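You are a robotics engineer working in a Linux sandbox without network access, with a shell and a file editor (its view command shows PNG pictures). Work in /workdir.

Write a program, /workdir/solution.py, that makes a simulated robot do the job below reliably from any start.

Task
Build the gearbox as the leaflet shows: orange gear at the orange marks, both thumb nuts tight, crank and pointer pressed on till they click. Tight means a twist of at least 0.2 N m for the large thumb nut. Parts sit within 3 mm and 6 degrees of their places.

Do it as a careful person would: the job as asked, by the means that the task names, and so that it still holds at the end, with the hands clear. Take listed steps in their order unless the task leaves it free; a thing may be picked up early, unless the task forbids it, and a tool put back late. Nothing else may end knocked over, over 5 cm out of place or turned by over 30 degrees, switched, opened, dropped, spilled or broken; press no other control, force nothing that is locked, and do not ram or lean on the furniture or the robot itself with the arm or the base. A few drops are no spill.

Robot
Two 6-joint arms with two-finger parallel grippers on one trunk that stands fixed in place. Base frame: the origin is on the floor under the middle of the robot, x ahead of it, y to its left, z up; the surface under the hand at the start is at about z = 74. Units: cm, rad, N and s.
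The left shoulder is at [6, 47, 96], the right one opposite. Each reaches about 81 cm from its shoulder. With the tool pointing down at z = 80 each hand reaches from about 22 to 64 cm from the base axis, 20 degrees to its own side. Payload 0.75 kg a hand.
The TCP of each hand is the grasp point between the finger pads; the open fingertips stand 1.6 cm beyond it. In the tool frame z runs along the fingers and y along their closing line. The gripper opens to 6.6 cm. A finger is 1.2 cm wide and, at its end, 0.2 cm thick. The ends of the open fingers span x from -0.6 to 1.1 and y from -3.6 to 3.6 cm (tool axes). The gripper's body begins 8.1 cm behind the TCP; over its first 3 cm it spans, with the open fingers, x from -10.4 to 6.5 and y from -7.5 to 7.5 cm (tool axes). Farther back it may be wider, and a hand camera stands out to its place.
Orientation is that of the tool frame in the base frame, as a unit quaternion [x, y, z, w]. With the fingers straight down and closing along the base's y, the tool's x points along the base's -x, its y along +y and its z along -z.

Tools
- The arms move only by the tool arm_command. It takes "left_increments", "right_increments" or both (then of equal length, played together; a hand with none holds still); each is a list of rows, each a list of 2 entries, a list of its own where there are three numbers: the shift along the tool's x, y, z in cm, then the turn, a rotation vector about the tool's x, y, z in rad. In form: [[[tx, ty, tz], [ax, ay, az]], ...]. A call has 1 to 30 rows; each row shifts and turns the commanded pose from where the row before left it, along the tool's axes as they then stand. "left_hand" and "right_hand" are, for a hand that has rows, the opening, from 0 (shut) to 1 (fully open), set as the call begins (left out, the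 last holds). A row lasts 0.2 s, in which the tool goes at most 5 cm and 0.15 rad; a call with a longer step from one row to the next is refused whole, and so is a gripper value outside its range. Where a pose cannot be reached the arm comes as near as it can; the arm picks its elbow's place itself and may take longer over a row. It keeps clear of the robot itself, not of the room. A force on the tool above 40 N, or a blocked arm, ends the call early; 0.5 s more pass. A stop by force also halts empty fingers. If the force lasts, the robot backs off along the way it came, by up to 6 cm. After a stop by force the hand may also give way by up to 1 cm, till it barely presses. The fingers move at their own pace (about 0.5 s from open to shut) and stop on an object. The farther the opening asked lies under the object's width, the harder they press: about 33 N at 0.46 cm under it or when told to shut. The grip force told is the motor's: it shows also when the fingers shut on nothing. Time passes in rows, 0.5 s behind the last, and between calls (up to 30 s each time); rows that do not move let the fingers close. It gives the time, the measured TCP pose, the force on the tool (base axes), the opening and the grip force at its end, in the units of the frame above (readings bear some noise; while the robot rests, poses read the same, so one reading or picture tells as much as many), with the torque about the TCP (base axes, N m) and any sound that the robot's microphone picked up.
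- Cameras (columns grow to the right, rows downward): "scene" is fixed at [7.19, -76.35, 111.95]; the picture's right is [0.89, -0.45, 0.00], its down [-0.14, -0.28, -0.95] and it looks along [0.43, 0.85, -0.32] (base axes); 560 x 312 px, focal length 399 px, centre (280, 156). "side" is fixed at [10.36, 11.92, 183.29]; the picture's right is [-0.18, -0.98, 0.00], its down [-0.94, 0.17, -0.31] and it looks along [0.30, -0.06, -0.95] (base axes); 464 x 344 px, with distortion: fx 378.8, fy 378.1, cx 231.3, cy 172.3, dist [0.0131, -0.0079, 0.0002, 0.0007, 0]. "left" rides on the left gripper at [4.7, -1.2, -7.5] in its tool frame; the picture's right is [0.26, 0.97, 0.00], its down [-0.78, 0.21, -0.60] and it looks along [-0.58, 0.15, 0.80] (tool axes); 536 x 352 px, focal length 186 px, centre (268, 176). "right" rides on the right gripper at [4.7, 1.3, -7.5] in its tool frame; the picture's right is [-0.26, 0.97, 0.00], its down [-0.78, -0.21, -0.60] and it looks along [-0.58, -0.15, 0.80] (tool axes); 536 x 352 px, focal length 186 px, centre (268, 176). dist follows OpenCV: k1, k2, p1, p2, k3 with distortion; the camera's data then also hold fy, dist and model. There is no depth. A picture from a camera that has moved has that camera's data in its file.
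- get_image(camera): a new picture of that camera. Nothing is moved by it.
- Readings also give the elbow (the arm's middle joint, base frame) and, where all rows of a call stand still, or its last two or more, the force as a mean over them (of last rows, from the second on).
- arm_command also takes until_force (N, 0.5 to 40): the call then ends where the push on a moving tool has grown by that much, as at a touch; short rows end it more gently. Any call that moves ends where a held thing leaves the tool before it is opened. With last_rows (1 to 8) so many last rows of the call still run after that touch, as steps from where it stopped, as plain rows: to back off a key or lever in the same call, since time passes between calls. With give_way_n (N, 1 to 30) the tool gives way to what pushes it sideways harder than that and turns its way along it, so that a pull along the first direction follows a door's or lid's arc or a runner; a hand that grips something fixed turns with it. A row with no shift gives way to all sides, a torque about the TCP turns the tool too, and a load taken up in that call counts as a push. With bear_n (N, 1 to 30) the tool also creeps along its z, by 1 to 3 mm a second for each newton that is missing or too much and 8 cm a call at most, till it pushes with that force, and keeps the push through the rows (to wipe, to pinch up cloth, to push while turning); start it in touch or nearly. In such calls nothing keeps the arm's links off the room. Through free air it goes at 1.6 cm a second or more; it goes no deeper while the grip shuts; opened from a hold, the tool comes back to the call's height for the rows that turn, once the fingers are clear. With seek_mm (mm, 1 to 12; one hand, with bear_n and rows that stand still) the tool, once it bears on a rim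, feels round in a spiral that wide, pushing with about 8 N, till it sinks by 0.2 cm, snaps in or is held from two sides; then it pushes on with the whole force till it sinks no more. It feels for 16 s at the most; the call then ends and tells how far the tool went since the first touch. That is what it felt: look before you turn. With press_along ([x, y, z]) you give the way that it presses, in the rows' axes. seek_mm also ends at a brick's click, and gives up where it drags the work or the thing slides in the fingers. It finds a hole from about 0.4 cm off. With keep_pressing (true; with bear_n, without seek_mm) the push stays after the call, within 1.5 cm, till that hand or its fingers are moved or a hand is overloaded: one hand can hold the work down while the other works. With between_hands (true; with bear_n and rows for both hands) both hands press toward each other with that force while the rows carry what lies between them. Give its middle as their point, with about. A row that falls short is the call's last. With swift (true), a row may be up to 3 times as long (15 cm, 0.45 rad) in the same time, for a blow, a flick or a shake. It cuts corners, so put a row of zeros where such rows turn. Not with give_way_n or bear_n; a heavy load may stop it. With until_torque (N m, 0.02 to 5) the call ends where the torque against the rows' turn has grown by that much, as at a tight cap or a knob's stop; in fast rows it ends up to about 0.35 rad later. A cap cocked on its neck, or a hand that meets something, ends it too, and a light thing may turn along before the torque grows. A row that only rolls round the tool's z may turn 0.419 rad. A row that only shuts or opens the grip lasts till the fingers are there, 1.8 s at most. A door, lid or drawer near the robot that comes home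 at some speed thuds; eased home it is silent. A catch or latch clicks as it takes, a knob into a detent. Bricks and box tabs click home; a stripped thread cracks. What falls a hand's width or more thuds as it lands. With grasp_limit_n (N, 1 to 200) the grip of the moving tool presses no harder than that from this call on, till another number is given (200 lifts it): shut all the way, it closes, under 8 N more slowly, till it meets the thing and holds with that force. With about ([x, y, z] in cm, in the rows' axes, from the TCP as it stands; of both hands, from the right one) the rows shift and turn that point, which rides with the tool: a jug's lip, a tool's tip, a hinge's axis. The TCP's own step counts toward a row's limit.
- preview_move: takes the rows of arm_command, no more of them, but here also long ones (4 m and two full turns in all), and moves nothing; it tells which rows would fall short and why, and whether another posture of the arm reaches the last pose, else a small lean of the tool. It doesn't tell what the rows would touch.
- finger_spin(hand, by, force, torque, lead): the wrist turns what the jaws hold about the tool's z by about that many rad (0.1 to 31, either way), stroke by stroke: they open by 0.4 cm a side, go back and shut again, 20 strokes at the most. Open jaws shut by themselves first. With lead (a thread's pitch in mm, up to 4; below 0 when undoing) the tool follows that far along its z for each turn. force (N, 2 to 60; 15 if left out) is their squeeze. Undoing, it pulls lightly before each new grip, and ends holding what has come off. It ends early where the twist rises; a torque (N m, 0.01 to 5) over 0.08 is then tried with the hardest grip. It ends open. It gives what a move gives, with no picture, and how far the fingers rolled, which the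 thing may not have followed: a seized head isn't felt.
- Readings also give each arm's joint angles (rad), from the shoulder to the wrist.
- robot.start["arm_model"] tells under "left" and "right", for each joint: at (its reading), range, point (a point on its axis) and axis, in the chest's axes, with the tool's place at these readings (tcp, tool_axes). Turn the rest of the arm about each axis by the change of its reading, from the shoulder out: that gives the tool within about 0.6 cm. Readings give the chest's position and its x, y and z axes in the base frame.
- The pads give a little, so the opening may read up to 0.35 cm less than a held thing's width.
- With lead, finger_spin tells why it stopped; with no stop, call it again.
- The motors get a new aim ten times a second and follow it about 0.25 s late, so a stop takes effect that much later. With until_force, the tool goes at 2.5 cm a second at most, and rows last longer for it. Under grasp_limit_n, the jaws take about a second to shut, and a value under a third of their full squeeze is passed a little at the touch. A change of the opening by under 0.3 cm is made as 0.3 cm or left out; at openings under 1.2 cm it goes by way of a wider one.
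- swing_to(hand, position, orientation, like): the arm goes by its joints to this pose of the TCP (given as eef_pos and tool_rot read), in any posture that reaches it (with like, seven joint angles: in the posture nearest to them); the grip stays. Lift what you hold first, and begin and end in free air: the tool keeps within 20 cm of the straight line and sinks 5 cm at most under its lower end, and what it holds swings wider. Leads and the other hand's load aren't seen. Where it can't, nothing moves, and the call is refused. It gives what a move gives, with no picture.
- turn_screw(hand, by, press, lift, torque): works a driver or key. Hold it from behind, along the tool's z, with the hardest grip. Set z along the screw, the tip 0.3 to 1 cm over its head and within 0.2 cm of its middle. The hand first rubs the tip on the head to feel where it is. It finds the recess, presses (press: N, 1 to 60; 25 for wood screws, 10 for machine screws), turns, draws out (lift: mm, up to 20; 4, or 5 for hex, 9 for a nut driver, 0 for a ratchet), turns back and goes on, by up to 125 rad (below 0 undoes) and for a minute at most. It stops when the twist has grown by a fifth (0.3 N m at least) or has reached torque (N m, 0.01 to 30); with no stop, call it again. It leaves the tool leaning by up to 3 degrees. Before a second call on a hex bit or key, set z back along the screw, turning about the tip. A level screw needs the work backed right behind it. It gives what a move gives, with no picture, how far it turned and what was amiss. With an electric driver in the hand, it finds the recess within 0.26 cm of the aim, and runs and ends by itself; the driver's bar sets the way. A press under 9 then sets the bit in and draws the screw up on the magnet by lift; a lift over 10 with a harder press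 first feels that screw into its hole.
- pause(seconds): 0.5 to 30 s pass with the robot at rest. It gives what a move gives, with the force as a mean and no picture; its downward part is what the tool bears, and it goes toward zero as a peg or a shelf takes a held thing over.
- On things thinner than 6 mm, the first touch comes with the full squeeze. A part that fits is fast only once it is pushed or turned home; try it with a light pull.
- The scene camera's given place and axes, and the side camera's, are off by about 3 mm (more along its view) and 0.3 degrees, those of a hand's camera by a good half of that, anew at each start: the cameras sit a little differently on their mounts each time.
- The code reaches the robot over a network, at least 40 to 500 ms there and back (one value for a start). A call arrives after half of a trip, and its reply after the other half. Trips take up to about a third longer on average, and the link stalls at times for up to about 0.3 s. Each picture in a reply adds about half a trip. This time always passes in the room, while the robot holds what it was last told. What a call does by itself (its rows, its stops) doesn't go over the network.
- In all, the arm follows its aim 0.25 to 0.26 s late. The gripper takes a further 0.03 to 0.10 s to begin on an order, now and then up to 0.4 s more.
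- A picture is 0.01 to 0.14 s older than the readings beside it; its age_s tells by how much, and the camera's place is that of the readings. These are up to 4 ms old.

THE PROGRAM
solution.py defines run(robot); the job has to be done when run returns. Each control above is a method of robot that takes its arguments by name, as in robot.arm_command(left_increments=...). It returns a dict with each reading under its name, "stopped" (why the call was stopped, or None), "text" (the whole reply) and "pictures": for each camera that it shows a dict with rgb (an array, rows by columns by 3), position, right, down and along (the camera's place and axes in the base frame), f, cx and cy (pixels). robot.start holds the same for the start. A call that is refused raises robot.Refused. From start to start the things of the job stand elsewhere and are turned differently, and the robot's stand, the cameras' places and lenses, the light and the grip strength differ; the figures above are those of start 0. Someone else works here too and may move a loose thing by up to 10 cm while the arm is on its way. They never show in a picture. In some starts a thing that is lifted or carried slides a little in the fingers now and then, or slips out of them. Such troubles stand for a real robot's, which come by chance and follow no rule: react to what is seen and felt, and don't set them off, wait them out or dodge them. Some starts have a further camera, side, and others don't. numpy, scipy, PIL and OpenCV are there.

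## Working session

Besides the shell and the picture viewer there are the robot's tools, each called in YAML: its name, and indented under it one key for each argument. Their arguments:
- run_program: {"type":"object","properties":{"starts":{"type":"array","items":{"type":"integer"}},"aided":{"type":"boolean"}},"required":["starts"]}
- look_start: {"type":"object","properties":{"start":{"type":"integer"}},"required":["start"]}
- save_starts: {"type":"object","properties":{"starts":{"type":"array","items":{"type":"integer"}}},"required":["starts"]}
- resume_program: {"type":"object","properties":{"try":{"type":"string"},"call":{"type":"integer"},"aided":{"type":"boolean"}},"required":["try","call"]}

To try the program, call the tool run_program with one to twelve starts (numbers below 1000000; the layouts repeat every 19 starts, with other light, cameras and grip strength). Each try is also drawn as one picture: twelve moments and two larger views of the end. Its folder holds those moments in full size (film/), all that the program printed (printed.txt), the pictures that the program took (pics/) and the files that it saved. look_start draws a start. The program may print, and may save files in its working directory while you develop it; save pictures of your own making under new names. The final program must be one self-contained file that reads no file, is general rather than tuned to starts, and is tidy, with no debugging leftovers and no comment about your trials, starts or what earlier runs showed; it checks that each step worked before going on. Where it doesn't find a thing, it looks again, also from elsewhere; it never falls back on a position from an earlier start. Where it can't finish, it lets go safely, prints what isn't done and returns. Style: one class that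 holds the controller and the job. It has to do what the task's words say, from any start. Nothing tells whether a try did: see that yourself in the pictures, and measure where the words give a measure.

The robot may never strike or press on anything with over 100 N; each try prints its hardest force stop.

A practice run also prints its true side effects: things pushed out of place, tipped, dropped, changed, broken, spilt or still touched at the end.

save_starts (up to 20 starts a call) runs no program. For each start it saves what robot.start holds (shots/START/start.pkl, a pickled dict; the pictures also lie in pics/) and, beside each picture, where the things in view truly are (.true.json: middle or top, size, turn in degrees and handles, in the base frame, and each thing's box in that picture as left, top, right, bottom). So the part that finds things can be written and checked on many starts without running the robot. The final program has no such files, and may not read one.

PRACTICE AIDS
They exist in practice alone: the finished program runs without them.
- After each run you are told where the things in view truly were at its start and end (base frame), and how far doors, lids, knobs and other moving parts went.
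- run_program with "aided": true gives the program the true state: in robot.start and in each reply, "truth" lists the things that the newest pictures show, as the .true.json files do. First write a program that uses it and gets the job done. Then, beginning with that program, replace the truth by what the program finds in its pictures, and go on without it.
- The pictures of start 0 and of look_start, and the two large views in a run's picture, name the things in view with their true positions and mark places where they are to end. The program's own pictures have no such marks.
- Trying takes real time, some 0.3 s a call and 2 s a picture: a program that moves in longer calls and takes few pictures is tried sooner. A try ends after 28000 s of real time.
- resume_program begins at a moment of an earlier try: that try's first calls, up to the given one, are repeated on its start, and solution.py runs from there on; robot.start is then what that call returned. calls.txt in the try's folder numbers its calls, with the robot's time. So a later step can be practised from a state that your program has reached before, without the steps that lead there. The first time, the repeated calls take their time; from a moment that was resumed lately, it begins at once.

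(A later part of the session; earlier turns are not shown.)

```bash
cd /workdir && cat src/a_geo.py src/b_shapes.py
```

```text
import math
from types import SimpleNamespace as Record

import cv2
import numpy as np
from scipy.linalg import block_diag
from scipy.spatial import ConvexHull
from scipy.spatial.transform import Rotation

cv2.setNumThreads(1)
UP = np.array([0., 0., 1.])
DOWN = np.diag([-1., 1., -1.])
TABLE = 74.


# ---------------------------------------------------------------- frames

def turn(vector):
    """Rotation matrix of a rotation vector."""
    return cv2.Rodrigues(np.asarray(vector, float).reshape(3))[0]


def turn_vector(rot):
    return Rotation.from_matrix(rot).as_rotvec()


def about_y(angle):
    c, s = math.cos(angle), math.sin(angle)
    return np.array([[c, 0, s], [0, 1, 0], [-s, 0, c]])


def about_z(angle):
    c, s = math.cos(angle), math.sin(angle)
    return np.array([[c, -s, 0], [s, c, 0], [0, 0, 1]])


def aligning(start, end):
    """The shortest rotation that takes one unit vector to another."""
    axis = np.cross(start, end)
    size = np.linalg.norm(axis)
    return turn(axis / size * math.atan2(size, start @ end) if size > 1e-9 else [0, math.pi * (start @ end < 0), 0])


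def frame(place=(0, 0, 0), rot=None):
    out = np.eye(4)
    out[:3, 3] = place
    if rot is not None:
        out[:3, :3] = rot
    return out


def inverse(f):
    return frame(-f[:3, :3].T @ f[:3, 3], f[:3, :3].T)


def apply(f, points):
    return np.asarray(points) @ f[:3, :3].T + f[:3, 3]


def shifted(f, by):
    return frame(f[:3, 3] + by, f[:3, :3])


def spun(f, angle):
    return frame(f[:3, 3], f[:3, :3] @ about_z(angle))


def lever(place, rot):
    """Maps a shift and a turn about a place, in the axes rot, to a twist about the origin."""
    return np.block([[rot, np.cross(np.eye(3), place) @ rot], [np.zeros((3, 3)), rot]])


def tilt_of(f):
    return math.acos(min(1., max(-1., f[2, 2])))


def ramp(value, low, high):
    return np.clip((value - low) / (high - low), 0, 1)


def select(record, keep):
    return Record(**{name: value[keep] for name, value in vars(record).items()})


# ---------------------------------------------------------------- arm

UPPER_ARM, ELBOW_BEND, FOREARM, WRIST = math.hypot(30, 6), math.atan2(6, 30), 30., 20.
STRETCH = 59.4


def links(shoulder, q):
    """The tool's frame, and a point on the axis and the axis of each joint."""
    upper = about_z(q[0]) @ about_y(q[1])
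    elbow = shoulder + upper @ [6., 0., 30.]
    fore = upper @ about_y(q[2])
    wrist = elbow + fore[:, 2] * FOREARM
    hand = fore @ about_z(q[3]) @ about_y(q[4])
    return (frame(wrist + hand[:, 2] * WRIST, hand @ about_z(q[5])),
            np.array([shoulder, shoulder, elbow, wrist, wrist, wrist]),
            np.array([UP, upper[:, 1], upper[:, 1], fore[:, 2], hand[:, 1], hand[:, 2]]))


def joints_for(shoulder, pose, stretch=UPPER_ARM + FOREARM - 1e-6):
    """Joint angles for a tool pose, with the wrist drawn in where it is too far, and the wrist's distance."""
    x, y, z = pose[:3, 3] - WRIST * pose[:3, 2] - shoulder
    out = math.hypot(x, y)
    distance = math.hypot(out, z)
    if distance > stretch:
        out = math.sqrt(max(stretch ** 2 - z ** 2, 0))
    bend = math.acos(max(-1., min(1., (out ** 2 + z ** 2 - UPPER_ARM ** 2 - FOREARM ** 2) / (2 * UPPER_ARM * FOREARM))))
    lean = math.atan2(out, z) - math.atan2(FOREARM * math.sin(bend), UPPER_ARM + FOREARM * math.cos(bend))
    heading = math.atan2(y, x)
    m = (about_z(heading) @ about_y(lean + bend)).T @ pose[:3, :3]
    return np.array([heading, lean - ELBOW_BEND, bend + ELBOW_BEND, math.atan2(m[1, 2], m[0, 2]),
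                     math.acos(max(-1., min(1., m[2, 2]))), math.atan2(m[2, 1], -m[2, 0])]), distance


def leaning(heading, tilt):
    """The tool's orientation with level closing line, the fingers leaning toward a heading."""
    return about_z(heading) @ about_y(-tilt) @ DOWN


# ---------------------------------------------------------------- solids

def ring(radius, centre=(0, 0), count=24):
    angle = np.arange(count) * 2 * np.pi / count
    radius = radius * (1 + np.pi ** 2 / (3 * count ** 2))
    return np.add(centre, radius * np.c_[np.cos(angle), np.sin(angle)])


def rectangle(left, right, near, far):
    return np.array([[left, near], [right, near], [right, far], [left, far]], float)


def rounded(half_length, half_width, radius):
    """A rectangle with round corners and further points along its long sides."""
    corner = ring(radius, count=16)
    corners = corner + np.sign(corner + 1e-9) * [half_length - radius, half_width - radius]
    sides = [[x, y] for x in np.linspace(-.8, .8, 9) * half_length for y in (-half_width, half_width)]
    return np.vstack([corners, sides])


def solid(colour, *layers, sign=1, sigma=1.):
    """Convex hull of outlines, each given as (points, height); a single one is a flat patch.

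    Its edge is looked for in the map of its colour (sign -1: it has less of it than what lies around),
    and trusted to sigma, one number or one for each layer.
    """
    points = np.vstack([np.c_[outline, np.full(len(outline), z)] for outline, z in layers])
    sigmas = np.repeat(np.broadcast_to(sigma, len(layers)), [len(outline) for outline, _ in layers])
    flat = len(layers) == 1
    planes = None if flat else np.unique(ConvexHull(points).equations.round(4), axis=0)
    return Record(points=points, planes=planes, colour=colour, sign=sign, sigmas=sigmas, flat=flat)


def cylinder(colour, radius, low, high, centre=(0, 0), chamfer=0., count=24, **more):
    layers = [(ring(radius, centre, count), low + chamfer), (ring(radius, centre, count), high - chamfer)]
    layers += [(ring(radius - chamfer, centre, count), z) for z in (low, high) if chamfer]
    return solid(colour, *layers, **more)


def prism(colour, outline, low, high, **more):
    return solid(colour, (outline, low), (outline, high), **more)


def depth_in(part, points):
    """How far the points lie outside a solid, at the least; below zero inside."""
    return (points @ part.planes[:, :3].T + part.planes[:, 3]).max(1)


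def cloud(solids, spacing):
    """Points spread over the surfaces of solids."""
    found = []
    for part in solids:
        for a, b, c in part.points[ConvexHull(part.points).simplices]:
            count = int(max(np.linalg.norm(b - a), np.linalg.norm(c - a), np.linalg.norm(c - b)) / spacing * 1.5) + 1
            u, v = np.array([(i, j) for i in range(count + 1) for j in range(count + 1 - i)]).T / count
            found.append(a + np.outer(u, b - a) + np.outer(v, c - a))
    found = np.vstack(found)
    found = found[np.argsort(-np.linalg.norm(found - found.mean(0), axis=1))]
    return found[np.unique(np.round(found / spacing), axis=0, return_index=True)[1]]


def hidden(solids, eye, points, margin):
    """Which of the points lie behind one of the solids, seen from the eye (all in the solids' frame)."""
    out = np.zeros(len(points), bool)
    rays = points - eye
    for part in solids:
        slope = rays @ part.planes[:, :3].T + 1e-12
        cross = (margin - part.planes[:, 3] - part.planes[:, :3] @ eye) / slope
        enter = np.where(slope < 0, cross, 0).max(1)
        out |= (enter < np.minimum(np.where(slope > 0, cross, 1).min(1), .975)) & (enter > 0)
    return out


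# ---------------------------------------------------------------- pictures

WOOD = np.array([210., 181., 131.])
REDNESS = np.array([1, -.5, -.5])


def wood_gain(rgb):
    """Gains per channel that bring the table top in a picture to its standard colour."""
    pixels = rgb[::3, ::3].reshape(-1, 3).astype(float) + 4
    x, y = np.log(pixels[:, 0] / pixels[:, 1]), np.log(pixels[:, 1] / pixels[:, 2])
    wood = (x > .03) & (x < .35) & (y > .18) & (y < .6) & (pixels[:, 0] > 110) & (pixels[:, 0] < 256)
    return (WOOD + 4) / np.median(pixels[wood], axis=0) if wood.sum() > 400 else None


def colour_maps(rgb):
    """For each colour a picture that is higher on things of that colour than around them."""
    r, g, b = cv2.split(cv2.log(cv2.GaussianBlur(rgb, (0, 0), .8) + 6))
    x, y = r - g, g - b
    lit = ramp(np.maximum(r, np.maximum(g, b)), 3.3, 3.7)
    return {
        'orange': lit * ramp(x, .25, .5) * ramp(y - .35 * x, .1, .3),
        'yellow': lit * ramp(y, .5, .85) * ramp(x, .42, .3) * ramp(x, -.35, -.2),
        'green': lit * ramp(x, -.08, -.45) * ramp(y, -.15, .05),
        'blue': lit * ramp(y, -.15, -.6) * ramp(x, .25, .1),
        'red': lit * ramp(x, .35, .75) * ramp(y - .35 * x, .15, -.05) * ramp(y, -.3, -.18),
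        'seal': lit * ramp(x - np.abs(y), .03, .3),
        'dark': -1.2 * r,
        'white': 2.5 * b,
    }


def project(view, points):
    """Pixels of points that are given in the camera's frame."""
    return view.f * points[:, :2] / np.maximum(points[:, 2:], .05) + view.centre


def pick(picture, pixels):
    pixels = pixels.astype(np.float32)
    return cv2.remap(picture, pixels[..., 0], pixels[..., 1], cv2.INTER_LINEAR, borderMode=cv2.BORDER_REPLICATE)


def hull(view, points):
    """The corners of a convex thing's outline: their numbers and their pixels."""
    ahead = np.flatnonzero(points[:, 2] > .8)
    if len(ahead) < 3:
        return ahead[:0], np.zeros((0, 2))
    pixels = project(view, points[ahead])
    order = cv2.convexHull(pixels.astype(np.float32), returnPoints=False)[:, 0]
    return ahead[order], pixels[order]


def fill(mask, pixels, value=255):
    if len(pixels) > 2:
        cv2.fillConvexPoly(mask, np.round(np.clip(pixels, -2e4, 2e4) * 8).astype(np.int32), value, shift=3)


def outline(view, solids, to_camera, step=3.):
    """Points on the outline of a thing, in its own frame, with their normals in the picture."""
    shapes, filled, rows = [], {}, []
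    for part in solids:
        seen = apply(to_camera, part.points)
        order, pixels = hull(view, seen)
        if len(order) > 2 and not (part.flat and to_camera[:3, 2] @ seen[0] > 0):
            shapes.append((part, order, pixels, seen[:, 2]))
            if not part.flat:
                fill(filled.setdefault(part.colour, np.zeros(view.free.shape, np.uint8)), pixels)
    for part, order, pixels, depth in shapes:
        after = np.roll(order, -1)
        side = np.roll(pixels, -1, 0) - pixels
        length = np.hypot(*side.T) + 1e-9
        ends = np.cumsum(length)
        at = np.arange(step / 2, min(ends[-1], 6000), step)
        k = np.searchsorted(ends, at)
        share = 1 - (ends[k] - at) / length[k]
        first, second = order[k], after[k]
        weight = share * depth[first] / (share * depth[first] + (1 - share) * depth[second])
        pixel = pixels[k] + share[:, None] * side[k]
        normal = side[k][:, ::-1] * [1, -1] / length[k][:, None]
        sigma = np.maximum(part.sigmas[first], part.sigmas[second])
        keep = (pixel > 3).all(1) & (pixel < np.array(view.free.shape[::-1]) - 4).all(1) & np.isfinite(sigma)
        if keep.any():
            keep &= pick(view.free, pixel[None])[0] > 200
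            if not part.flat:
                keep &= pick(filled[part.colour], (pixel + 1.8 * normal)[None])[0] < 100
            points = part.points[first] + weight[:, None] * (part.points[second] - part.points[first])
            rows.append((points[keep], part.sign * normal[keep], np.full(keep.sum(), part.colour), sigma[keep]))
    rows.append((np.zeros((0, 3)), np.zeros((0, 2)), np.zeros(0, str), np.zeros(0)))
    return Record(**dict(zip(('points', 'normals', 'colours', 'sigmas'), map(np.concatenate, zip(*rows)))))


def find_edges(view, pixels, normals, colours, reach):
    """How far along its normal each point's edge lies, and how clear it is."""
    offsets = np.arange(-reach - 4, reach + 5.)
    lines = pixels[:, None] + offsets[None, :, None] * normals[:, None]
    level = np.zeros(lines.shape[:2], np.float32)
    for colour in set(colours):
        mine = colours == colour
        level[mine] = pick(view.maps[colour], lines[mine])
    score = (level[:, 2:-6] + level[:, 3:-5] - level[:, 5:-3] - level[:, 6:-2]) / 2
    free = pick(view.free, lines) > 200
    score = (np.minimum(score, .6) + .05 * score) * (free[:, 4:-4] & free[:, 2:-6] & free[:, 6:-2])
    best = np.argmax(score * np.exp(-.5 * (offsets[4:-4] / reach) ** 2), 1)
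    clear, coarse = score[np.arange(len(pixels)), best], offsets[4:-4][best]
    fine = np.arange(-3, 3.1, .5)
    lines = pixels[:, None] + (coarse[:, None] + fine)[..., None] * normals[:, None]
    along = normals[:, None, ::-1] * [.7, -.7]
    rgb = pick(view.rgb, lines + along) + pick(view.rgb, lines - along)
    change = rgb[:, 1:4].sum(1) - rgb[:, -4:-1].sum(1)
    change[colours == 'seal'] = REDNESS
    slope = np.maximum(np.einsum('nkc,nc->nk', rgb[:, :-2] - rgb[:, 2:], change), 0)
    slope = np.maximum(slope - .5 * slope.max(1, keepdims=True), 0) + 1e-9
    return coarse + slope @ fine[1:-1] / slope.sum(1), clear


# ---------------------------------------------------------------- the gripper and the parts

FINGERTIP = np.array([.36, 0., 1.61])
WIDEST = 6.6
DECK = 2.15
POCKETS = (-6., -2., 2., 6.)
STUDS = (-10.2, 10.2)
STUD_TOP = 9.9
TILTS = np.radians([0, 8, 15, 22, 29, 36, 42, 47, 52])


def finger(side, opening):
    """The solids of a finger: its tapering end, its bow and its root."""
    def section(left, right, inner, outer, z):
        return rectangle(left, right, side * (opening / 2 + inner), side * (opening / 2 + outer)), z
    return [solid('dark', section(-.13, .85, 0, .19, 1.61), section(-2.2, 2.12, .54, 2.73, -4.5)),
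            solid('dark', section(-2.2, 2.4, .1, 2.7, -4.5), section(-2.2, 3.2, .1, 2.9, -5.5),
                  section(-2.2, 2.6, .1, 3., -6.5)),
            solid('dark', section(-2.2, 2.6, .1, 3., -6.3), section(-2.2, 2.2, .1, 4.2, -8.1))]


HAND_BODY = [prism(None, rectangle(-3.5, 3.5, -7.5, 7.5), -12., -8.1),
             prism(None, rectangle(-10.4, -3, -2.6, 2.6), -14., -8.1),
             prism(None, rectangle(2.9, 6.5, -3.1, 3.1), -11., -6.5),
             cylinder(None, 4.2, -22., -12., count=8)]


def grips(points, width, lowest, headings=(0.,), tilts=TILTS):
    """Tool frames in a part's frame: the fingers pinch at a point, their lowest corner so far below it."""
    found = []
    for point in points:
        for heading in headings:
            for tilt in tilts:
                rot = leaning(heading, tilt)
                depth = (lowest - .49 * abs(math.sin(tilt))) / max(math.cos(tilt), .5)
                found.append(Record(frame=frame(point - rot @ (FINGERTIP - depth * UP), rot), width=width, tilt=tilt))
    return found


def shape(colour, edges, bulk, holds=(), rests=(), symmetry=0, teeth=None):
    """A kind of part. Symmetry counts its like positions about z (0: round); rests are ways it can lie."""
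    points = np.vstack([part.points for part in bulk])
    centre = (points.min(0) + points.max(0)) / 2
    return Record(colour=colour, edges=edges, bulk=bulk, grips=list(holds), symmetry=symmetry, teeth=teeth,
                  rests=[aligning(np.array(down) / np.linalg.norm(down), -UP) for down in [-UP, *rests]],
                  points=points, cloud=cloud(bulk, .8), centre=centre,
                  radius=np.linalg.norm(points - centre, axis=1).max())


def gear_shape(colour, count, low, height, pinion):
    pitch, high = count / 8, low + .78
    core = [cylinder(colour, .472, 0, height, chamfer=.09, count=16), cylinder(colour, .736, 1.6, 5.95, count=16)]
    if pinion:
        core.append(cylinder(colour, 1.45, high, high + 1.05, count=16, sigma=np.inf))
    tooth = np.array([(pitch + r, side * w) for r, w in ((-.4, .18), (0, .13), (.22, .06)) for side in (-1, 1)])
    teeth = [prism(colour, tooth @ about_z(2 * np.pi * k / count)[:2, :2], low, high) for k in range(count)]
    lying = [(low + .1, 0, -pitch + .2), (height - high, 0, pitch - .2)]
    return shape(colour, core + [cylinder(colour, pitch - .31, low, high)] + teeth,
                 core + [cylinder(colour, pitch + .1, low, high, count=16)],
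                 grips([(0, 0, height - .8)], .95, .6), lying,
                 teeth=Record(count=count, radius=pitch + .05, level=(low + high) / 2))


def base_shape():
    block = solid('dark', (rounded(11.7, 4.18, .4), DECK), (rounded(11.75, 4.26, .4), .45), sigma=(1, 4))
    marks = [solid('dark', (rectangle(-11.22, -7.8, side * 1.98, side * 3.66), DECK), sign=-1) for side in (-1, 1)]
    studs = [cylinder(None, .42, DECK, STUD_TOP, (x, 0), count=8) for x in STUDS]
    return shape('dark', [block] + marks, [prism('dark', rectangle(-11.7, 11.7, -4.2, 4.2), .1, DECK)] + studs, symmetry=1)


def bearing_shape():
    seal = [solid('seal', (ring(1.13), .8)), solid('seal', (ring(.67), .8), sign=-1)]
    return shape('seal', seal, [cylinder(None, 1.3, 0, .8, count=12)], grips([(0, 0, .55)], 2.6, .35))


def sleeve_shape():
    body = [cylinder('dark', .79, 0, 5, chamfer=.05)]
    return shape('dark', body, [cylinder('dark', .79, 0, 5, count=12)], grips([(0, 0, 4.)], 1.6, .7), [(1, 0, 0)])


def bridge_shape():
    holes = [(ring(1.33, (x, 0)), 1.) for x in POCKETS] + [(ring(.44, (x, 0)), 1.) for x in STUDS]
    edges = [solid('white', (rounded(11.62, 1.81, .43), 1.))] + [solid('white', hole, sign=-1, sigma=2) for hole in holes]
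    return shape('white', edges, [prism('white', rectangle(-11.6, 11.6, -1.8, 1.8), 0, 1)],
                 grips([(x, 0, .65) for x in (0, -4, 4)], 3.6, .45, tilts=TILTS[:6]), symmetry=2)


def nut_shape():
    body = cylinder('blue', 1.31, 0, 1.3, chamfer=.08, sigma=1.5)
    return shape('blue', [body, solid('blue', (ring(.55), 1.3), sign=-1)], [cylinder('blue', 1.31, 0, 1.3, count=12)],
                 grips([(0, 0, .75)], 2.65, .45), [(1, 0, 0)])


def crank_shape():
    arm = np.vstack([ring(.68, count=16), ring(.68, (2.41, 0), 16)])
    parts = [cylinder('orange', .945, 0, 1.6, chamfer=.05), prism('orange', arm, 1.15, 1.57),
             cylinder('dark', .63, 1.57, 3.73, (2.41, 0), chamfer=.06)]
    sides = [(-.13, side, .08) for side in (-1, 1)]
    holds = grips([(0, 0, .9)], 1.9, .5, (0, np.pi), TILTS[:6])
    holds += grips([(1.06, 0, 1.4)], 4.05, .6, (np.pi / 2, -np.pi / 2), np.r_[TILTS, -TILTS[6:]])
    return shape('orange', parts, parts, holds, sides + [(1.15, 0, -2.15), (-2.13, 0, 2.7)], symmetry=1)


def pointer_shape():
    parts = [cylinder('red', .937, 0, 1.58, chamfer=.04), prism('red', np.vstack([ring(.937), [2.57, 0]]), 1.2, 1.58)]
    holds = grips([(0, 0, 1.)], 1.9, .55, np.radians([0, 20, -20, 180, 160, 200]))
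    return shape('red', parts, parts, holds, [(0, 0, 1), (1.2, 0, -1.63), (.36, .93, 0), (.36, -.93, 0)], symmetry=1)
```

```bash
cd /workdir && cat src/c_core.py src/d_motion.py
```

```text
# ---------------------------------------------------------------- the controller

JOINT_OFFSET = np.array([.015, .012, .014, .04, .022, .05])
JOINT_WANDER = np.array([.002, .002, .003, .006, .005, .006])
FRICTION = np.array([.004, .013, .004, .001, .002, .009])
STILL = [[0., 0., 0.], [0., 0., 0.]]


def tool_for(target, held, like=None):
    """The tool pose that brings a part held so to the target; with like, the part may spin to keep the tool so."""
    if like is None:
        return target @ inverse(held)
    rot = aligning(like @ held[:3, 2], target[:3, 2]) @ like
    return frame(target[:3, 3] - rot @ held[:3, 3], rot)


class Unfinished(Exception):
    """A step that could not be done."""


class GearboxBuilder:
    """Builds the gearbox with two soft arms.

    One Kalman filter holds the poses of all parts, the errors of the joints and the mounts of the hand cameras.
    Every picture corrects it by the parts' outlines, and every move is aimed with it.
    """

    def __init__(self, robot):
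        self.robot = robot
        self.cov = np.zeros((0, 0))
        self.things = []
        self.hands = [self.new_hand(name) for name in ('left', 'right')]
        self.base = self.new_part('base', base_shape())
        bearing, sleeve, nut = bearing_shape(), sleeve_shape(), nut_shape()
        self.bearings = [self.new_part('bearing', bearing) for _ in range(8)]
        self.gears = [self.new_part(f'{colour} gear', gear_shape(colour, *more)) for colour, *more in (
            ('orange', 10, 1.68, 9.3, False), ('blue', 22, 1.74, 7.7, True),
            ('yellow', 22, 2.74, 7.7, True), ('green', 22, 3.74, 9.3, False))]
        self.sleeves = [self.new_part('sleeve', sleeve) for _ in STUDS]
        self.bridge = self.new_part('bridge', bridge_shape())
        self.nuts = [self.new_part('thumb nut', nut) for _ in STUDS]
        self.pointer = self.new_part('pointer', pointer_shape())
        self.crank = self.new_part('crank', crank_shape())
        self.parts = [thing for thing in self.things if thing.shape]
        self.reply = robot.start

    # ------------------------------------------------------------ what is known

    def new_thing(self, name, sigmas, **more):
        at = slice(len(self.cov), len(self.cov) + len(sigmas))
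        self.cov = block_diag(self.cov, np.diag(np.square(sigmas)))
        self.things.append(Record(**{'name': name, 'at': at, 'parent': None, 'pose': None, 'shape': None, **more}))
        return self.things[-1]

    def new_part(self, name, kind):
        return self.new_thing(name, np.zeros(6), shape=kind, fitted=False, support=None)

    def new_hand(self, name):
        start = self.robot.start
        shoulder = np.add(start['arm_model'][name]['point'][1], np.round(start['chest position'], 1))
        hand = self.new_thing(name, np.r_[JOINT_OFFSET, JOINT_WANDER], shoulder=shoulder, error=np.zeros(12), held=None,
                              joints=None, gain=np.ones(3), friction=FRICTION.copy(), bias=np.zeros(6))
        self.read(hand, start)
        hand.command = links(shoulder, hand.joints)[0]
        picture = start['pictures'][name]
        axes = Rotation.from_matrix(np.array([picture[key] for key in ('right', 'down', 'along')]).T).as_matrix()
        hand.camera = self.new_thing('camera', [.15, .15, .2, .004, .004, .004], parent=hand,
                                     pose=inverse(hand.command) @ frame(picture['position'], axes))
        return hand

    def read(self, hand, reply):
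        """Takes over a hand's readings; the joints' passing errors fade as the arm moves on."""
        pose = frame(reply[f'{hand.name}_eef_pos'], Rotation.from_quat(reply[f'{hand.name}_tool_rot']).as_matrix())
        joints = joints_for(hand.shoulder, pose)[0]
        if hand.joints is not None:
            kept = math.exp(-np.linalg.norm(joints - hand.joints))
            at = slice(hand.at.start + 6, hand.at.stop)
            hand.error[6:] *= kept
            self.cov[at] *= kept
            self.cov[:, at] *= kept
            self.cov[at, at] += np.diag(JOINT_WANDER ** 2 * (1 - kept ** 2))
        hand.joints, hand.opening = joints, reply[f'{hand.name}_opening']
        hand.force = np.array(reply.get(f'{hand.name}_mean force', reply[f'{hand.name}_wrist_force']))

    def pose_of(self, thing):
        if hasattr(thing, 'joints'):
            return links(thing.shoulder, thing.joints + thing.error[:6] + thing.error[6:])[0]
        return thing.pose if thing.parent is None else self.pose_of(thing.parent) @ thing.pose

    def jacobian(self, thing):
        """The twist of a thing about the origin for a change of each number in the filter."""
        if thing is None:
            return np.zeros((6, len(self.cov)))
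        out = self.jacobian(thing.parent)
        if hasattr(thing, 'joints'):
            _, points, axes = links(thing.shoulder, thing.joints + thing.error[:6] + thing.error[6:])
            out[:, thing.at] = np.tile(np.c_[np.cross(points, axes), axes].T, 2)
        elif thing.at is not None:
            axes = np.eye(3) if thing.parent is None else self.pose_of(thing.parent)[:3, :3]
            out[:, thing.at] = lever(self.pose_of(thing)[:3, 3], axes)
        return out

    def change(self, step):
        for thing in self.things:
            part = step[thing.at]
            if hasattr(thing, 'joints'):
                thing.error += part
            elif thing.pose is not None and part.any():
                thing.pose = frame(thing.pose[:3, 3] + part[:3], turn(part[3:]) @ thing.pose[:3, :3])

    def loosen(self, thing, sigmas):
        """Allows for a thing having shifted and turned by about so much, in its parent's axes."""
        self.cov[thing.at, thing.at] += np.diag(np.square(sigmas))

    def assume(self, thing, pose, sigmas, parent=None):
        """Forgets what was known of a thing and takes it to be at a pose in its parent's frame."""
        thing.pose, thing.parent = pose, parent
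        self.cov[thing.at] = self.cov[:, thing.at] = 0
        self.loosen(thing, sigmas)

    def attach(self, thing, parent, sigmas):
        """From now on the thing rides with this parent."""
        pose = self.pose_of(thing)
        carrier = np.eye(4) if parent is None else self.pose_of(parent)
        rows = np.linalg.solve(lever(pose[:3, 3], carrier[:3, :3]), self.jacobian(thing) - self.jacobian(parent))
        self.cov[thing.at] = rows @ self.cov
        self.cov[:, thing.at] = self.cov @ rows.T
        thing.pose, thing.parent = inverse(carrier) @ pose, parent
        self.loosen(thing, sigmas)

    # ------------------------------------------------------------ seeing

    def photograph(self, hand):
        picture = self.robot.get_image(camera=hand.name)['pictures'][hand.name]
        rgb = picture['rgb'][:int(picture['cy'] + .4 * picture['f'])]
        gain = wood_gain(rgb)
        if gain is not None:
            hand.gain = gain
        view = Record(hand=hand, f=picture['f'], centre=np.array([picture['cx'], picture['cy']]) - .5,
                      rgb=(rgb * hand.gain).astype(np.float32))
        view.maps = colour_maps(view.rgb)
        covered = np.zeros(rgb.shape[:2], np.uint8)
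        for part in finger(-1, hand.opening) + finger(1, hand.opening):
            fill(covered, hull(view, apply(inverse(hand.camera.pose), part.points))[1])
        view.free = 255 - cv2.dilate(covered, np.ones((7, 7), np.uint8))
        return view

    def in_view(self, view, farthest=45.):
        to_camera = inverse(self.pose_of(view.hand.camera))
        found = []
        for part in self.parts:
            if part.pose is not None:
                centre = apply(to_camera @ self.pose_of(part), part.shape.centre)
                if -part.shape.radius < centre[2] and np.linalg.norm(centre) < farthest + part.shape.radius:
                    pixels = project(view, apply(to_camera @ self.pose_of(part), part.shape.points))
                    if (pixels.max(0) > 0).all() and (pixels.min(0) < view.free.shape[::-1]).all():
                        found.append(part)
        return found

    def visible_outline(self, view, thing, others):
        camera, pose = self.pose_of(view.hand.camera), self.pose_of(thing)
        samples = outline(view, thing.shape.edges, inverse(camera) @ pose)
        points, eye = apply(pose, samples.points), camera[:3, 3]
        rays = (points - eye) / np.linalg.norm(points - eye, axis=1)[:, None]
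        keep = np.ones(len(points), bool)
        for other in others:
            to_other = inverse(self.pose_of(other))
            toward = apply(inverse(to_other), other.shape.centre) - eye
            near = toward @ toward - (rays @ toward) ** 2 < (other.shape.radius + .3) ** 2
            solids = [part for part in other.shape.bulk if other is not thing or part.colour is None]
            if near.any() and (other is not thing or thing is self.base):
                keep[near] &= ~hidden(solids, apply(to_other, eye), apply(to_other, points[near]), .12)
        return select(samples, keep)

    def match_teeth(self, view, gear):
        """Spins a gear's model so that its teeth lie where the picture has them."""
        teeth = gear.shape.teeth
        angles = np.arange(8 * teeth.count) * np.pi / (4 * teeth.count)
        points = np.c_[ring(teeth.radius, count=len(angles)), np.full(len(angles), teeth.level)]
        pixels = project(view, apply(inverse(self.pose_of(view.hand.camera)) @ self.pose_of(gear), points))[None]
        free = (pick(view.free, pixels)[0] > 200) & (pixels[0] > 0).all(1)
        level = pick(view.maps[gear.shape.colour], pixels)[0]
        level = (level - sum(np.roll(level, k) for k in range(-4, 4)) / 8) * free
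        wave = level @ np.exp(1j * teeth.count * angles)
        if abs(wave) > 2:
            gear.pose = spun(gear.pose, np.angle(wave) / teeth.count)
            axis = gear.pose[:3, 2]
            self.cov[gear.at, gear.at][3:, 3:] += np.outer(axis, axis) * (.5 / teeth.count) ** 2

    def edge_rows(self, view, thing, samples, share):
        """How far the picture's edges lie from a thing's outline, and how a twist of the thing moves that."""
        camera = self.pose_of(view.hand.camera)
        points = apply(self.pose_of(thing), samples.points)
        seen = apply(inverse(camera), points)
        slope = np.c_[samples.normals, -(samples.normals * seen[:, :2]).sum(1) / seen[:, 2]]
        slope = view.f / seen[:, 2:] * slope @ camera[:3, :3].T
        rows = np.c_[slope, np.cross(points, slope)]
        relative = self.jacobian(thing) - self.jacobian(view.hand.camera)
        spread = np.sqrt(np.maximum(((rows @ (relative @ self.cov @ relative.T)) * rows).sum(1), 0))
        reach = int(np.clip(2.5 * share * np.percentile(spread, 80), 3, 24))
        found, clear = find_edges(view, project(view, seen), samples.normals, samples.colours, reach)
        return Record(rows=rows, relative=relative, found=found, clear=clear > .14, sigmas=samples.sigmas, reach=reach)

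    def correct(self, view, things):
        """Fits the things' outlines to the picture; each thing's support tells how much of its outline was found."""
        others, total, samples, gain = self.in_view(view), np.zeros(len(self.cov)), {}, None
        for thing in things:
            thing.support = None
        for stage, share in enumerate((1, .5, .25, .1, 0)):
            fits = []
            for thing in things:
                if stage in (0, 2):
                    if thing.shape.teeth:
                        self.match_teeth(view, thing)
                    samples[id(thing)] = self.visible_outline(view, thing, others)
                if len(samples[id(thing)].points) >= 14:
                    fit = self.edge_rows(view, thing, samples[id(thing)], share)
                    if stage >= 3:
                        thing.support = np.mean(fit.clear & (np.abs(fit.found) < 1.2 + .3 * fit.sigmas))
                    if stage < 3 or thing.support > .4:
                        fits.append(fit)
            step, gain = self.solve(fits, total)
            self.change(step)
            total += step
        if gain is not None:
            self.cov -= gain @ self.cov
            self.cov = (self.cov + self.cov.T) / 2

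    def solve(self, fits, total):
        """One robust step of the filter, given how far it has gone from its prior, and the filter's gain."""
        if not fits:
            return -total, None
        relative = np.vstack([fit.relative for fit in fits])
        spread = self.cov @ relative.T
        step = np.zeros(len(total))
        for _ in range(3):
            weights, pulls = [], []
            for fit in fits:
                scale = fit.sigmas * max(.6, fit.reach / 4)
                miss = (fit.found - fit.rows @ (fit.relative @ step)) / scale
                weight = fit.clear / scale ** 2 / (1 + miss ** 2) / max(1, len(scale) / 30)
                swell = fit.rows.T @ weight / (weight.sum() + 1 / .25 ** 2)
                weights.append(fit.rows.T @ (fit.rows * weight[:, None]) - np.outer(swell, fit.rows.T @ weight))
                pulls.append(fit.rows.T @ (weight * fit.found) - swell * (weight @ fit.found))
            weight = block_diag(*weights)
            blend = spread @ np.linalg.inv(np.eye(len(weight)) + weight @ relative @ spread)
            step = blend @ (np.concatenate(pulls) + weight @ relative @ total) - total
        return step, blend @ weight @ relative

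    def fit_mount(self, view):
        """Finds from the fingertips in the picture how the camera sits on the hand."""
        hand = view.hand
        tips = Record(parent=hand, pose=np.eye(4), at=None)
        total, free = np.zeros(len(self.cov)), view.free
        view.free = np.full_like(free, 255)
        for share in (1.3, .7, .4, .2, 0):
            samples = outline(view, [finger(side, hand.opening)[0] for side in (-1, 1)], inverse(hand.camera.pose))
            step, gain = self.solve([self.edge_rows(view, tips, select(samples, samples.points[:, 2] > -.8), share)], total)
            self.change(step)
            total += step
        self.cov -= gain @ self.cov
        view.free = free

    def look(self, hand):
        view = self.photograph(hand)
        self.cov[hand.at, hand.at][6:, 6:] += np.diag(np.square(.25 * JOINT_WANDER))
        self.correct(view, self.in_view(view, 32.))
        return view

    # ------------------------------------------------------------ moving

    def call(self, tool, **arguments):
        self.reply = getattr(self.robot, tool)(**arguments)
        for hand in self.hands:
            self.read(hand, self.reply)
        return self.reply

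    def sag(self, hand, q):
        """How far gravity pulls each joint beyond its command."""
        _, points, axes = links(hand.shoulder, q)
        middles = (points[1] + points[2]) / 2, (points[2] + points[3]) / 2, points[3] + 10 * axes[5]
        out = np.zeros(6)
        for joint, first, softness in ((1, 0, 2.2e-4), (2, 1, 1.6e-4), (3, 2, 3e-4), (4, 2, 3e-4)):
            out[joint] = softness * sum(np.cross(UP, middle - points[joint]) for middle in middles[first:]) @ axes[joint]
        return out + hand.bias

    def send(self, hand, poses, opening=None, **options):
        """Plays the poses as the hand's commands, one row each. True if the call ran to its end."""
        rows = []
        for pose in poses:
            step = inverse(hand.command) @ pose
            vector = turn_vector(step[:3, :3])
            count = int(max(np.linalg.norm(step[:3, 3]) / 4.8, np.linalg.norm(vector) / .145)) + 1
            rows += [[(turn(-vector * k / count) @ step[:3, 3] / count).tolist(), (vector / count).tolist()]
                     for k in range(count)]
            hand.command = pose
        if opening is not None:
            options[f'{hand.name}_hand'] = min(1., opening / WIDEST)
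        for first in range(0, len(rows), 30):
            reply = self.call('arm_command', **{f'{hand.name}_increments': rows[first:first + 30]}, **options)
            if reply['stopped'] or 'out of reach' in reply['text']:
                hand.command = links(hand.shoulder, hand.joints)[0]
                return False
        return True

    def follow(self, hand, path, opening=None, learn=True, **options):
        """Leads the joints along true joint angles, each command ahead by its joint's sag and friction."""
        path = np.array(path) - hand.error[:6] - hand.error[6:]
        lead = joints_for(hand.shoulder, hand.command)[0] - hand.joints + self.sag(hand, hand.joints)
        start, mark, way, poses = hand.joints, hand.joints.copy(), np.zeros(6), []
        for q in path:
            moved = np.abs(q - mark) > 4e-4
            way[moved], mark[moved] = np.sign(q - mark)[moved], q[moved]
            lead = np.where(way, way * hand.friction, lead)
            poses.append(links(hand.shoulder, q + lead - self.sag(hand, q))[0])
        done = self.send(hand, poses, opening, **options)
        if done and learn:
            short = np.clip(path[-1] - hand.joints, -.006, .006) * (np.abs(path[-1] - start) > .002)
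            hand.bias -= .25 * short
            hand.friction = np.clip(hand.friction + .25 * short * way, 0, 2.5 * FRICTION)
        return done

    def line(self, hand, start, goal, speed, about=np.zeros(3)):
        """Joint angles, one set a row, that take a point on the tool straight from one pose to another."""
        vector = turn_vector(goal[:3, :3] @ start[:3, :3].T)
        first, last = apply(start, about), apply(goal, about)
        count = int(max(np.linalg.norm(last - first), 18 * np.linalg.norm(vector)) / (.2 * speed) * 1.3) + 2
        path = []
        for share in np.sin(np.arange(1, count + 1) / count * np.pi / 2):
            rot = turn(vector * share) @ start[:3, :3]
            path.append(joints_for(hand.shoulder, frame(first + share * (last - first) - rot @ about, rot), STRETCH + .6)[0])
        return path

    def move(self, hand, goal, speed=5., **options):
        return self.follow(hand, self.line(hand, self.pose_of(hand), goal, speed), **options)

    def set_jaws(self, hand, opening, **options):
        self.send(hand, [hand.command], opening, **options)

    def travel(self, hand, goal, opening=None):
        """Goes up, across above everything that stands on the table, and down to the goal."""
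        start = self.pose_of(hand)
        under = np.vstack([FINGERTIP, HAND_BODY[1].points, HAND_BODY[2].points])
        if hand.held:
            under = np.vstack([under, apply(hand.held.pose, hand.held.shape.points)])
        floor = TABLE + 15.
        ends = [shifted(pose, UP * max(0, floor - apply(pose, under)[:, 2].min())) for pose in (start, goal)]
        first, last = (joints_for(hand.shoulder, pose, STRETCH)[0] for pose in ends)
        count = int(np.max(np.abs(last - first) / [.06, .07, .09, .11, .11, .13]) * 1.2) + 2
        path = self.line(hand, start, ends[0], 12.) if ends[0][2, 3] > start[2, 3] + .1 else []
        for share in np.arange(1, count + 1) / count:
            pose = links(hand.shoulder, first + (last - first) * (share - .4 * np.sin(2 * np.pi * share) / np.pi))[0]
            pose = shifted(pose, UP * max(0, floor - apply(pose, under)[:, 2].min()))
            path.append(joints_for(hand.shoulder, pose, STRETCH)[0])
        return self.follow(hand, path + self.line(hand, ends[1], goal, 10.), opening)

    def park(self, hand):
        side = np.sign(hand.shoulder[1])
        self.travel(hand, frame([hand.shoulder[0] + 24, side * 44, TABLE + 24], leaning(-.15 * side, 0)))
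```

```bash
cd /workdir && cat src/f_plan.py src/g_job.py solution.py tools/hooks.py tools/off.py tools/build.py
```

```text
    # ------------------------------------------------------------ planning

    def obstacles(self, without=None):
        return np.vstack([apply(self.pose_of(part), part.shape.cloud) for part in self.parts
                          if part.pose is not None and part is not without and not any(part is hand.held for hand in self.hands)])

    def posture_cost(self, hand, pose):
        """How awkward a tool pose is for an arm; infinite if it is out of reach."""
        q, distance = joints_for(hand.shoulder, pose)
        if not (24 < distance < STRETCH and .32 < q[4] < 2.05 and abs(q[3]) < 2.5 and abs(q[5]) < 2.85 and q[1] < 1.15):
            return np.inf
        return (3 * tilt_of(pose @ frame(rot=DOWN)) ** 2 + .12 * max(0, distance - 56) ** 2 + .12 * q[5] ** 2
                + .3 * q[3] ** 2 + 6 * max(0, .65 - q[4]) ** 2)

    def contact_cost(self, pose, opening, points):
        """How near the hand comes to the table and to the points; infinite if it touches."""
        points = apply(inverse(pose), points[np.linalg.norm(points - pose[:3, 3], axis=1) < 20])
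        fingers = finger(-1, opening) + finger(1, opening)
        cost = 0.
        for part in fingers + HAND_BODY:
            fine = part is fingers[0] or part is fingers[3]
            gap = apply(pose, part.points)[:, 2].min() - TABLE + fine
            if len(points):
                gap = min(gap, depth_in(part, points).min())
            gap = gap * 4 + .3 if fine else gap
            if gap < .5:
                return np.inf
            cost += max(0, 2 - gap) ** 2
        return cost

    def best_pose(self, hand, poses, opening, points, limit=np.inf):
        """The cost and number of the best of the tool poses, to be reached from above."""
        best = limit, None
        for cost, number in sorted((self.posture_cost(hand, pose), k) for k, pose in enumerate(poses)):
            if cost >= best[0]:
                break
            cost = max(cost, self.posture_cost(hand, shifted(poses[number], 2.5 * UP)))
            if cost < best[0]:
                cost += self.contact_cost(poses[number], opening, points)
            if cost < best[0]:
                best = cost, number
        return best

    def alike(self, part, pose):
        """The poses in which a part lies just as in this one."""
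        count = part.shape.symmetry or 24
        return [spun(pose, 2 * np.pi * k / count) for k in range(count)]

    def plan_direct(self, part, source, targets, hands=None):
        """The best way to take a part from where it lies to one of the targets in one grip."""
        around, elsewhere = self.obstacles(), self.obstacles(part)
        best = Record(cost=np.inf)
        for hand in hands or self.hands:
            for grip in part.shape.grips:
                opening = grip.width + .9
                takes = [pose @ grip.frame for pose in self.alike(part, source)]
                cost, take = self.best_pose(hand, takes, opening, around, best.cost)
                if take is not None:
                    puts = [pose @ grip.frame for pose in targets]
                    more, put = self.best_pose(hand, puts, opening, elsewhere, best.cost - cost)
                    if put is not None:
                        best = Record(cost=cost + more, hand=hand, grip=grip, take=takes[take], put=puts[put],
                                      target=targets[put])
        return best if best.cost < np.inf else None

    # ------------------------------------------------------------ handling

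    def grasp_pose(self, part, plan):
        like = plan.take[:3, :3] if part.shape.symmetry == 0 else None
        poses = [tool_for(pose, inverse(plan.grip.frame), like) for pose in self.alike(part, self.pose_of(part))[:2]]
        return max(poses[:max(1, part.shape.symmetry)], key=lambda pose: np.trace(pose[:3, :3].T @ plan.take[:3, :3]))

    def take(self, part, plan):
        hand = plan.hand
        self.travel(hand, shifted(self.grasp_pose(part, plan), 4 * UP), plan.grip.width + 1.1)
        for height in (2., .8, 0):
            self.look(hand)
            self.move(hand, shifted(self.grasp_pose(part, plan), height * UP), 4.)
        self.look(hand)
        self.set_jaws(hand, 0)
        hand.held = part
        self.attach(part, hand, [.05, .15, .05, .02, .03, .02])
        self.look(hand)
        self.move(hand, shifted(self.pose_of(hand), 2.5 * UP), 3.)
        self.loosen(part, [.05, .05, .05, .02, .04, .02])
        self.look(hand)

    def carrying_pose(self, hand, target, like):
        return tool_for(target, hand.held.pose, like if hand.held.shape.symmetry == 0 else None)

    def let_go(self, hand, parent):
        part = hand.held
        self.set_jaws(hand, hand.opening + .9)
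        hand.held = None
        self.attach(part, parent, [.1, .1, .2, .03, .03, .03])
import sys; sys.path.insert(0,'/workdir/tools')
from hooks import *
def run(robot):
    b=Dev(robot); T=list(robot.start['truth']); from_truth(b,T); L,R=b.hands
    for h in b.hands: b.park(h); b.fit_mount(b.photograph(h))
    B=b.pose_of(b.base)
    for h in (L,R):
        d=B[:3,3]-h.shoulder; hd=math.atan2(d[1],d[0])
        for dh,tilt,dist in((0,.3,16),(-hd*.9,.15,13),(hd*.6,.2,14)):
            rot=leaning(hd+dh,tilt); p=B[:3,3]+[0,0,2]-rot[:,2]*dist+rot[:,0]*3
            b.travel(h,frame(p,rot)); b.look(h)
        b.park(h)
    def insert(part,seat,first,over=.6):
        plan=b.plan_direct(part,b.pose_of(part),b.alike(part,shifted(b.pose_of(b.base)@seat,.3*UP)))
        if plan is None: b.log('NO PLAN',part.name); return
        h=plan.hand; b.log('PLAN',part.name,h.name,'cost',round(plan.cost,2),'tilt',np.degrees(plan.grip.tilt),b.pose_of(part)[:3,3])
        for o in b.hands:
            if o is not h and b.pose_of(o)[0,3]>32: b.park(o)
        b.take(part,plan); b.tell(part,'HELD'); b.log('in hand',(plan.grip.frame@part.pose)[:3,3],(plan.grip.frame@part.pose)[:2,2],h.opening)
        at=lambda z: b.carrying_pose(h,shifted(b.pose_of(b.base)@seat,z*UP),plan.put[:3,:3])
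        b.travel(h,at(first+2.5)); b.loosen(part,[.05,.05,.05,.02,.04,.02])
        for z in (1.2,.6,.25):
            b.look(h); b.move(h,at(first+z),3.)
        b.look(h); b.tell(part,'ABOVE')
        if first>1: b.move(h,at(first-.8),1.5,learn=False); b.loosen(part,[.05,.05,.05,.02,.04,.02]); b.look(h); b.tell(part,'ENTER')
        b.move(h,at(-over),2,learn=False); b.loosen(part,[.05,.05,.05,.02,.04,.02]); b.look(h); b.tell(part,'DOWN')
        b.move(h,b.pose_of(h),2,learn=False)
        b.let_go(h,b.base); b.move(h,shifted(b.pose_of(h),3*UP)); b.look(h); b.look(h); b.tell(part,'LEFT'); b.tell(b.base)
    free=list(b.bearings)
    for x in POCKETS:
        part=min(free,key=lambda t:np.linalg.norm((t.pose if t.pose is not None else frame())[:2,3]-[30,0])); free=[t for t in free if t is not part]
        insert(part,frame([x,0,DECK-.4]),.4)
    b.save('bearings')
    for x,g in zip(POCKETS,b.gears):
        if g.pose is not None: insert(g,frame([x,0,.95]),1.6)
    b.save('gears')
    for x,g in zip(STUDS,b.sleeves):
        if g.pose is not None: insert(g,frame([x,0,DECK]),STUD_TOP-DECK)
    b.save('sleeves')
    for h in b.hands: b.park(h)
    print('real',time.time()-b.t0)
from off import *
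import os
KEYS=('time','stopped')
class Dev(GearboxBuilder):
    def __init__(s,robot):
        super().__init__(robot); s.ncall=0; s.npic=0; s.truth={}; s.moves=[]; s.t0=time.time(); s.open_log(); s.keep(robot.start)
    def open_log(s): s.f=open('log.txt','a'); os.makedirs('ov',exist_ok=True)
    def log(s,*a): print(f'[{s.ncall} {s.reply["time"]:.0f}s]',*a,file=s.f,flush=True)
    def keep(s,r):
        if r.get('truth'): s.truth=r['truth']
    def call(s,tool,**k):
        r=super().call(tool,**k); s.ncall+=1; s.keep(r)
        extra={a:b for a,b in r.items() if not any(a.startswith(p) for p in('left_','right_','chest','left joints','right joints')) and a not in('time','text','pictures','truth','stopped')}
        if r['stopped'] or extra or tool!='arm_command': s.log('  !!',tool,r['stopped'],extra)
        return r
    def follow(s,hand,path,opening=None,learn=True,**o):
        q0=hand.joints.copy(); e=hand.error[:6]+hand.error[6:]; r=super().follow(hand,path,opening,learn,**o)
        goal=links(hand.shoulder,np.array(path[-1])-e)[0]; at=links(hand.shoulder,hand.joints)[0]
        s.moves.append(dict(hand=hand.name,q0=q0,path=np.array(path)-e,q=hand.joints.copy(),cmd=joints_for(hand.shoulder,hand.command)[0],learn=learn,held=hand.held and hand.held.name,F=hand.force))
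        s.log(f'  move {hand.name[0]} n={len(path)} err mm',((at-goal)[:3,3]*10).round(1),'dq',((hand.joints-path[-1]+e)*1e3).round(0),'F',hand.force.round(0),'open',hand.opening)
        return r
    def photograph(s,hand):
        real=s.robot.get_image
        def spy(**k): r=real(**k); s.keep(r); s.raw=r['pictures'][hand.name]; return r
        class P: get_image=staticmethod(spy)
        rb=s.robot; s.robot=P
        try: v=super().photograph(hand)
        finally: s.robot=rb
        s.ncall+=1; s.npic+=1; return v
    def look(s,hand):
        v=super().look(hand); cv2.imwrite(f'ov/{s.ncall:04d}.jpg',overlay(s,v),[1,88])
        s.log(f'  look {hand.name[0]}',' '.join(f'{t.name[:4]}:{t.support:.1f}' for t in s.in_view(v,32) if t.support is not None and (t.support<.75 or t is hand.held)))
        return v
    def other(s,cam,tag=''):
        r=s.robot.get_image(camera=cam); s.ncall+=1; s.keep(r); P=r['pictures'][cam]; cv2.imwrite(f'ov/{s.ncall:04d}_{cam}.jpg',P['rgb'][...,::-1],[1,92]); return P
    def true_of(s,part):
        name=[n for n,L in groups(s).items() if any(p is part for p in L)]
        T=[t for t in s.truth if name and t['name']==name[0]]
        if not T: return None
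        c=apply(s.pose_of(part),part.shape.centre); t=min(T,key=lambda t:np.linalg.norm(c-t['centre']))
        return t
    def tell(s,part,tag=''):
        t=s.true_of(part); P=s.pose_of(part); B=inverse(s.pose_of(s.base))@P
        s.log(tag,part.name,'in base',B[:3,3].round(2),'axis',B[:2,2].round(3),'| est',apply(P,part.shape.centre).round(2),'| true',t and (t['centre'],t['tilt'],t['foot_top_z']))
    def save(s,name):
        d={k:v for k,v in s.__dict__.items() if k not in('robot','f')}; pickle.dump(d,open(f'{name}.pkl','wb')); s.log('SAVED',name)
    @classmethod
    def load(c,robot,path):
        s=c.__new__(c); s.__dict__.update(pickle.load(open(path,'rb'))); s.robot=robot; s.open_log(); return s
import sys,time,pickle,glob; sys.path.insert(0,'/workdir/tools')
import build; gb=build.module(); from gb import *
from sheet import sheet
import dev
np.set_printoptions(precision=3,suppress=True,linewidth=200)
def tpose(t,shape):
    z=t['foot_top_z'][0]; return frame([*t['centre'][:2],z],about_z(np.radians(t['yaw'])))
def groups(b): return {'gearbox base':[b.base],'red-sealed bearing':b.bearings,'pillar sleeve':b.sleeves,'bearing bridge':[b.bridge],**{g.name+' shaft':[g] for g in b.gears}}
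def from_truth(b,T,sig=(.3,.3,.05,.005,.005,.03)):
    for name,L in groups(b).items():
        for th,t in zip(L,[t for t in T if t['name']==name]):
            if t['tilt']<5: b.assume(th,tpose(t,th.shape),sig if th is not b.base else (.05,.05,.01,.001,.001,.006))
def overlay(b,view,things=None,scale=2,crop=None):
    im=cv2.resize((255*np.clip(view.rgb[...,::-1]/255,0,1)**.8).astype(np.uint8),None,fx=scale,fy=scale,interpolation=cv2.INTER_CUBIC)
    seen=b.in_view(view); tc=inverse(b.pose_of(view.hand.camera))
    for t in things or seen:
        s=b.visible_outline(view,t,seen)
        if not len(s.points): continue
        px=project(view,apply(tc@b.pose_of(t),s.points)); col=(255,255,0) if t.support is None else (0,255,0) if t.support>.6 else (0,0,255)
        if 'green' in t.name and col[0]==col[2]==0: col=(255,0,255)
        for p in px: cv2.circle(im,tuple(np.round((p+.5)*scale*8-4).astype(int)),5,col,-1,cv2.LINE_AA,3)
    return im if crop is None else im[crop[1]*scale:crop[3]*scale,crop[0]*scale:crop[2]*scale]
class Fake:
    def __init__(s,start): s.start=start
    def get_image(s,camera): return {'pictures':{camera:s.pic}}
import glob,sys
def source(): return ''.join(open(f).read() for f in sorted(glob.glob('/workdir/src/[a-z]_*.py')))
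def module():
    import types
    m=types.ModuleType('gb'); sys.modules['gb']=m; s=source(); open('/tmp/gb.py','w').write(s); exec(compile(s,'/tmp/gb.py','exec'),m.__dict__); return m
```

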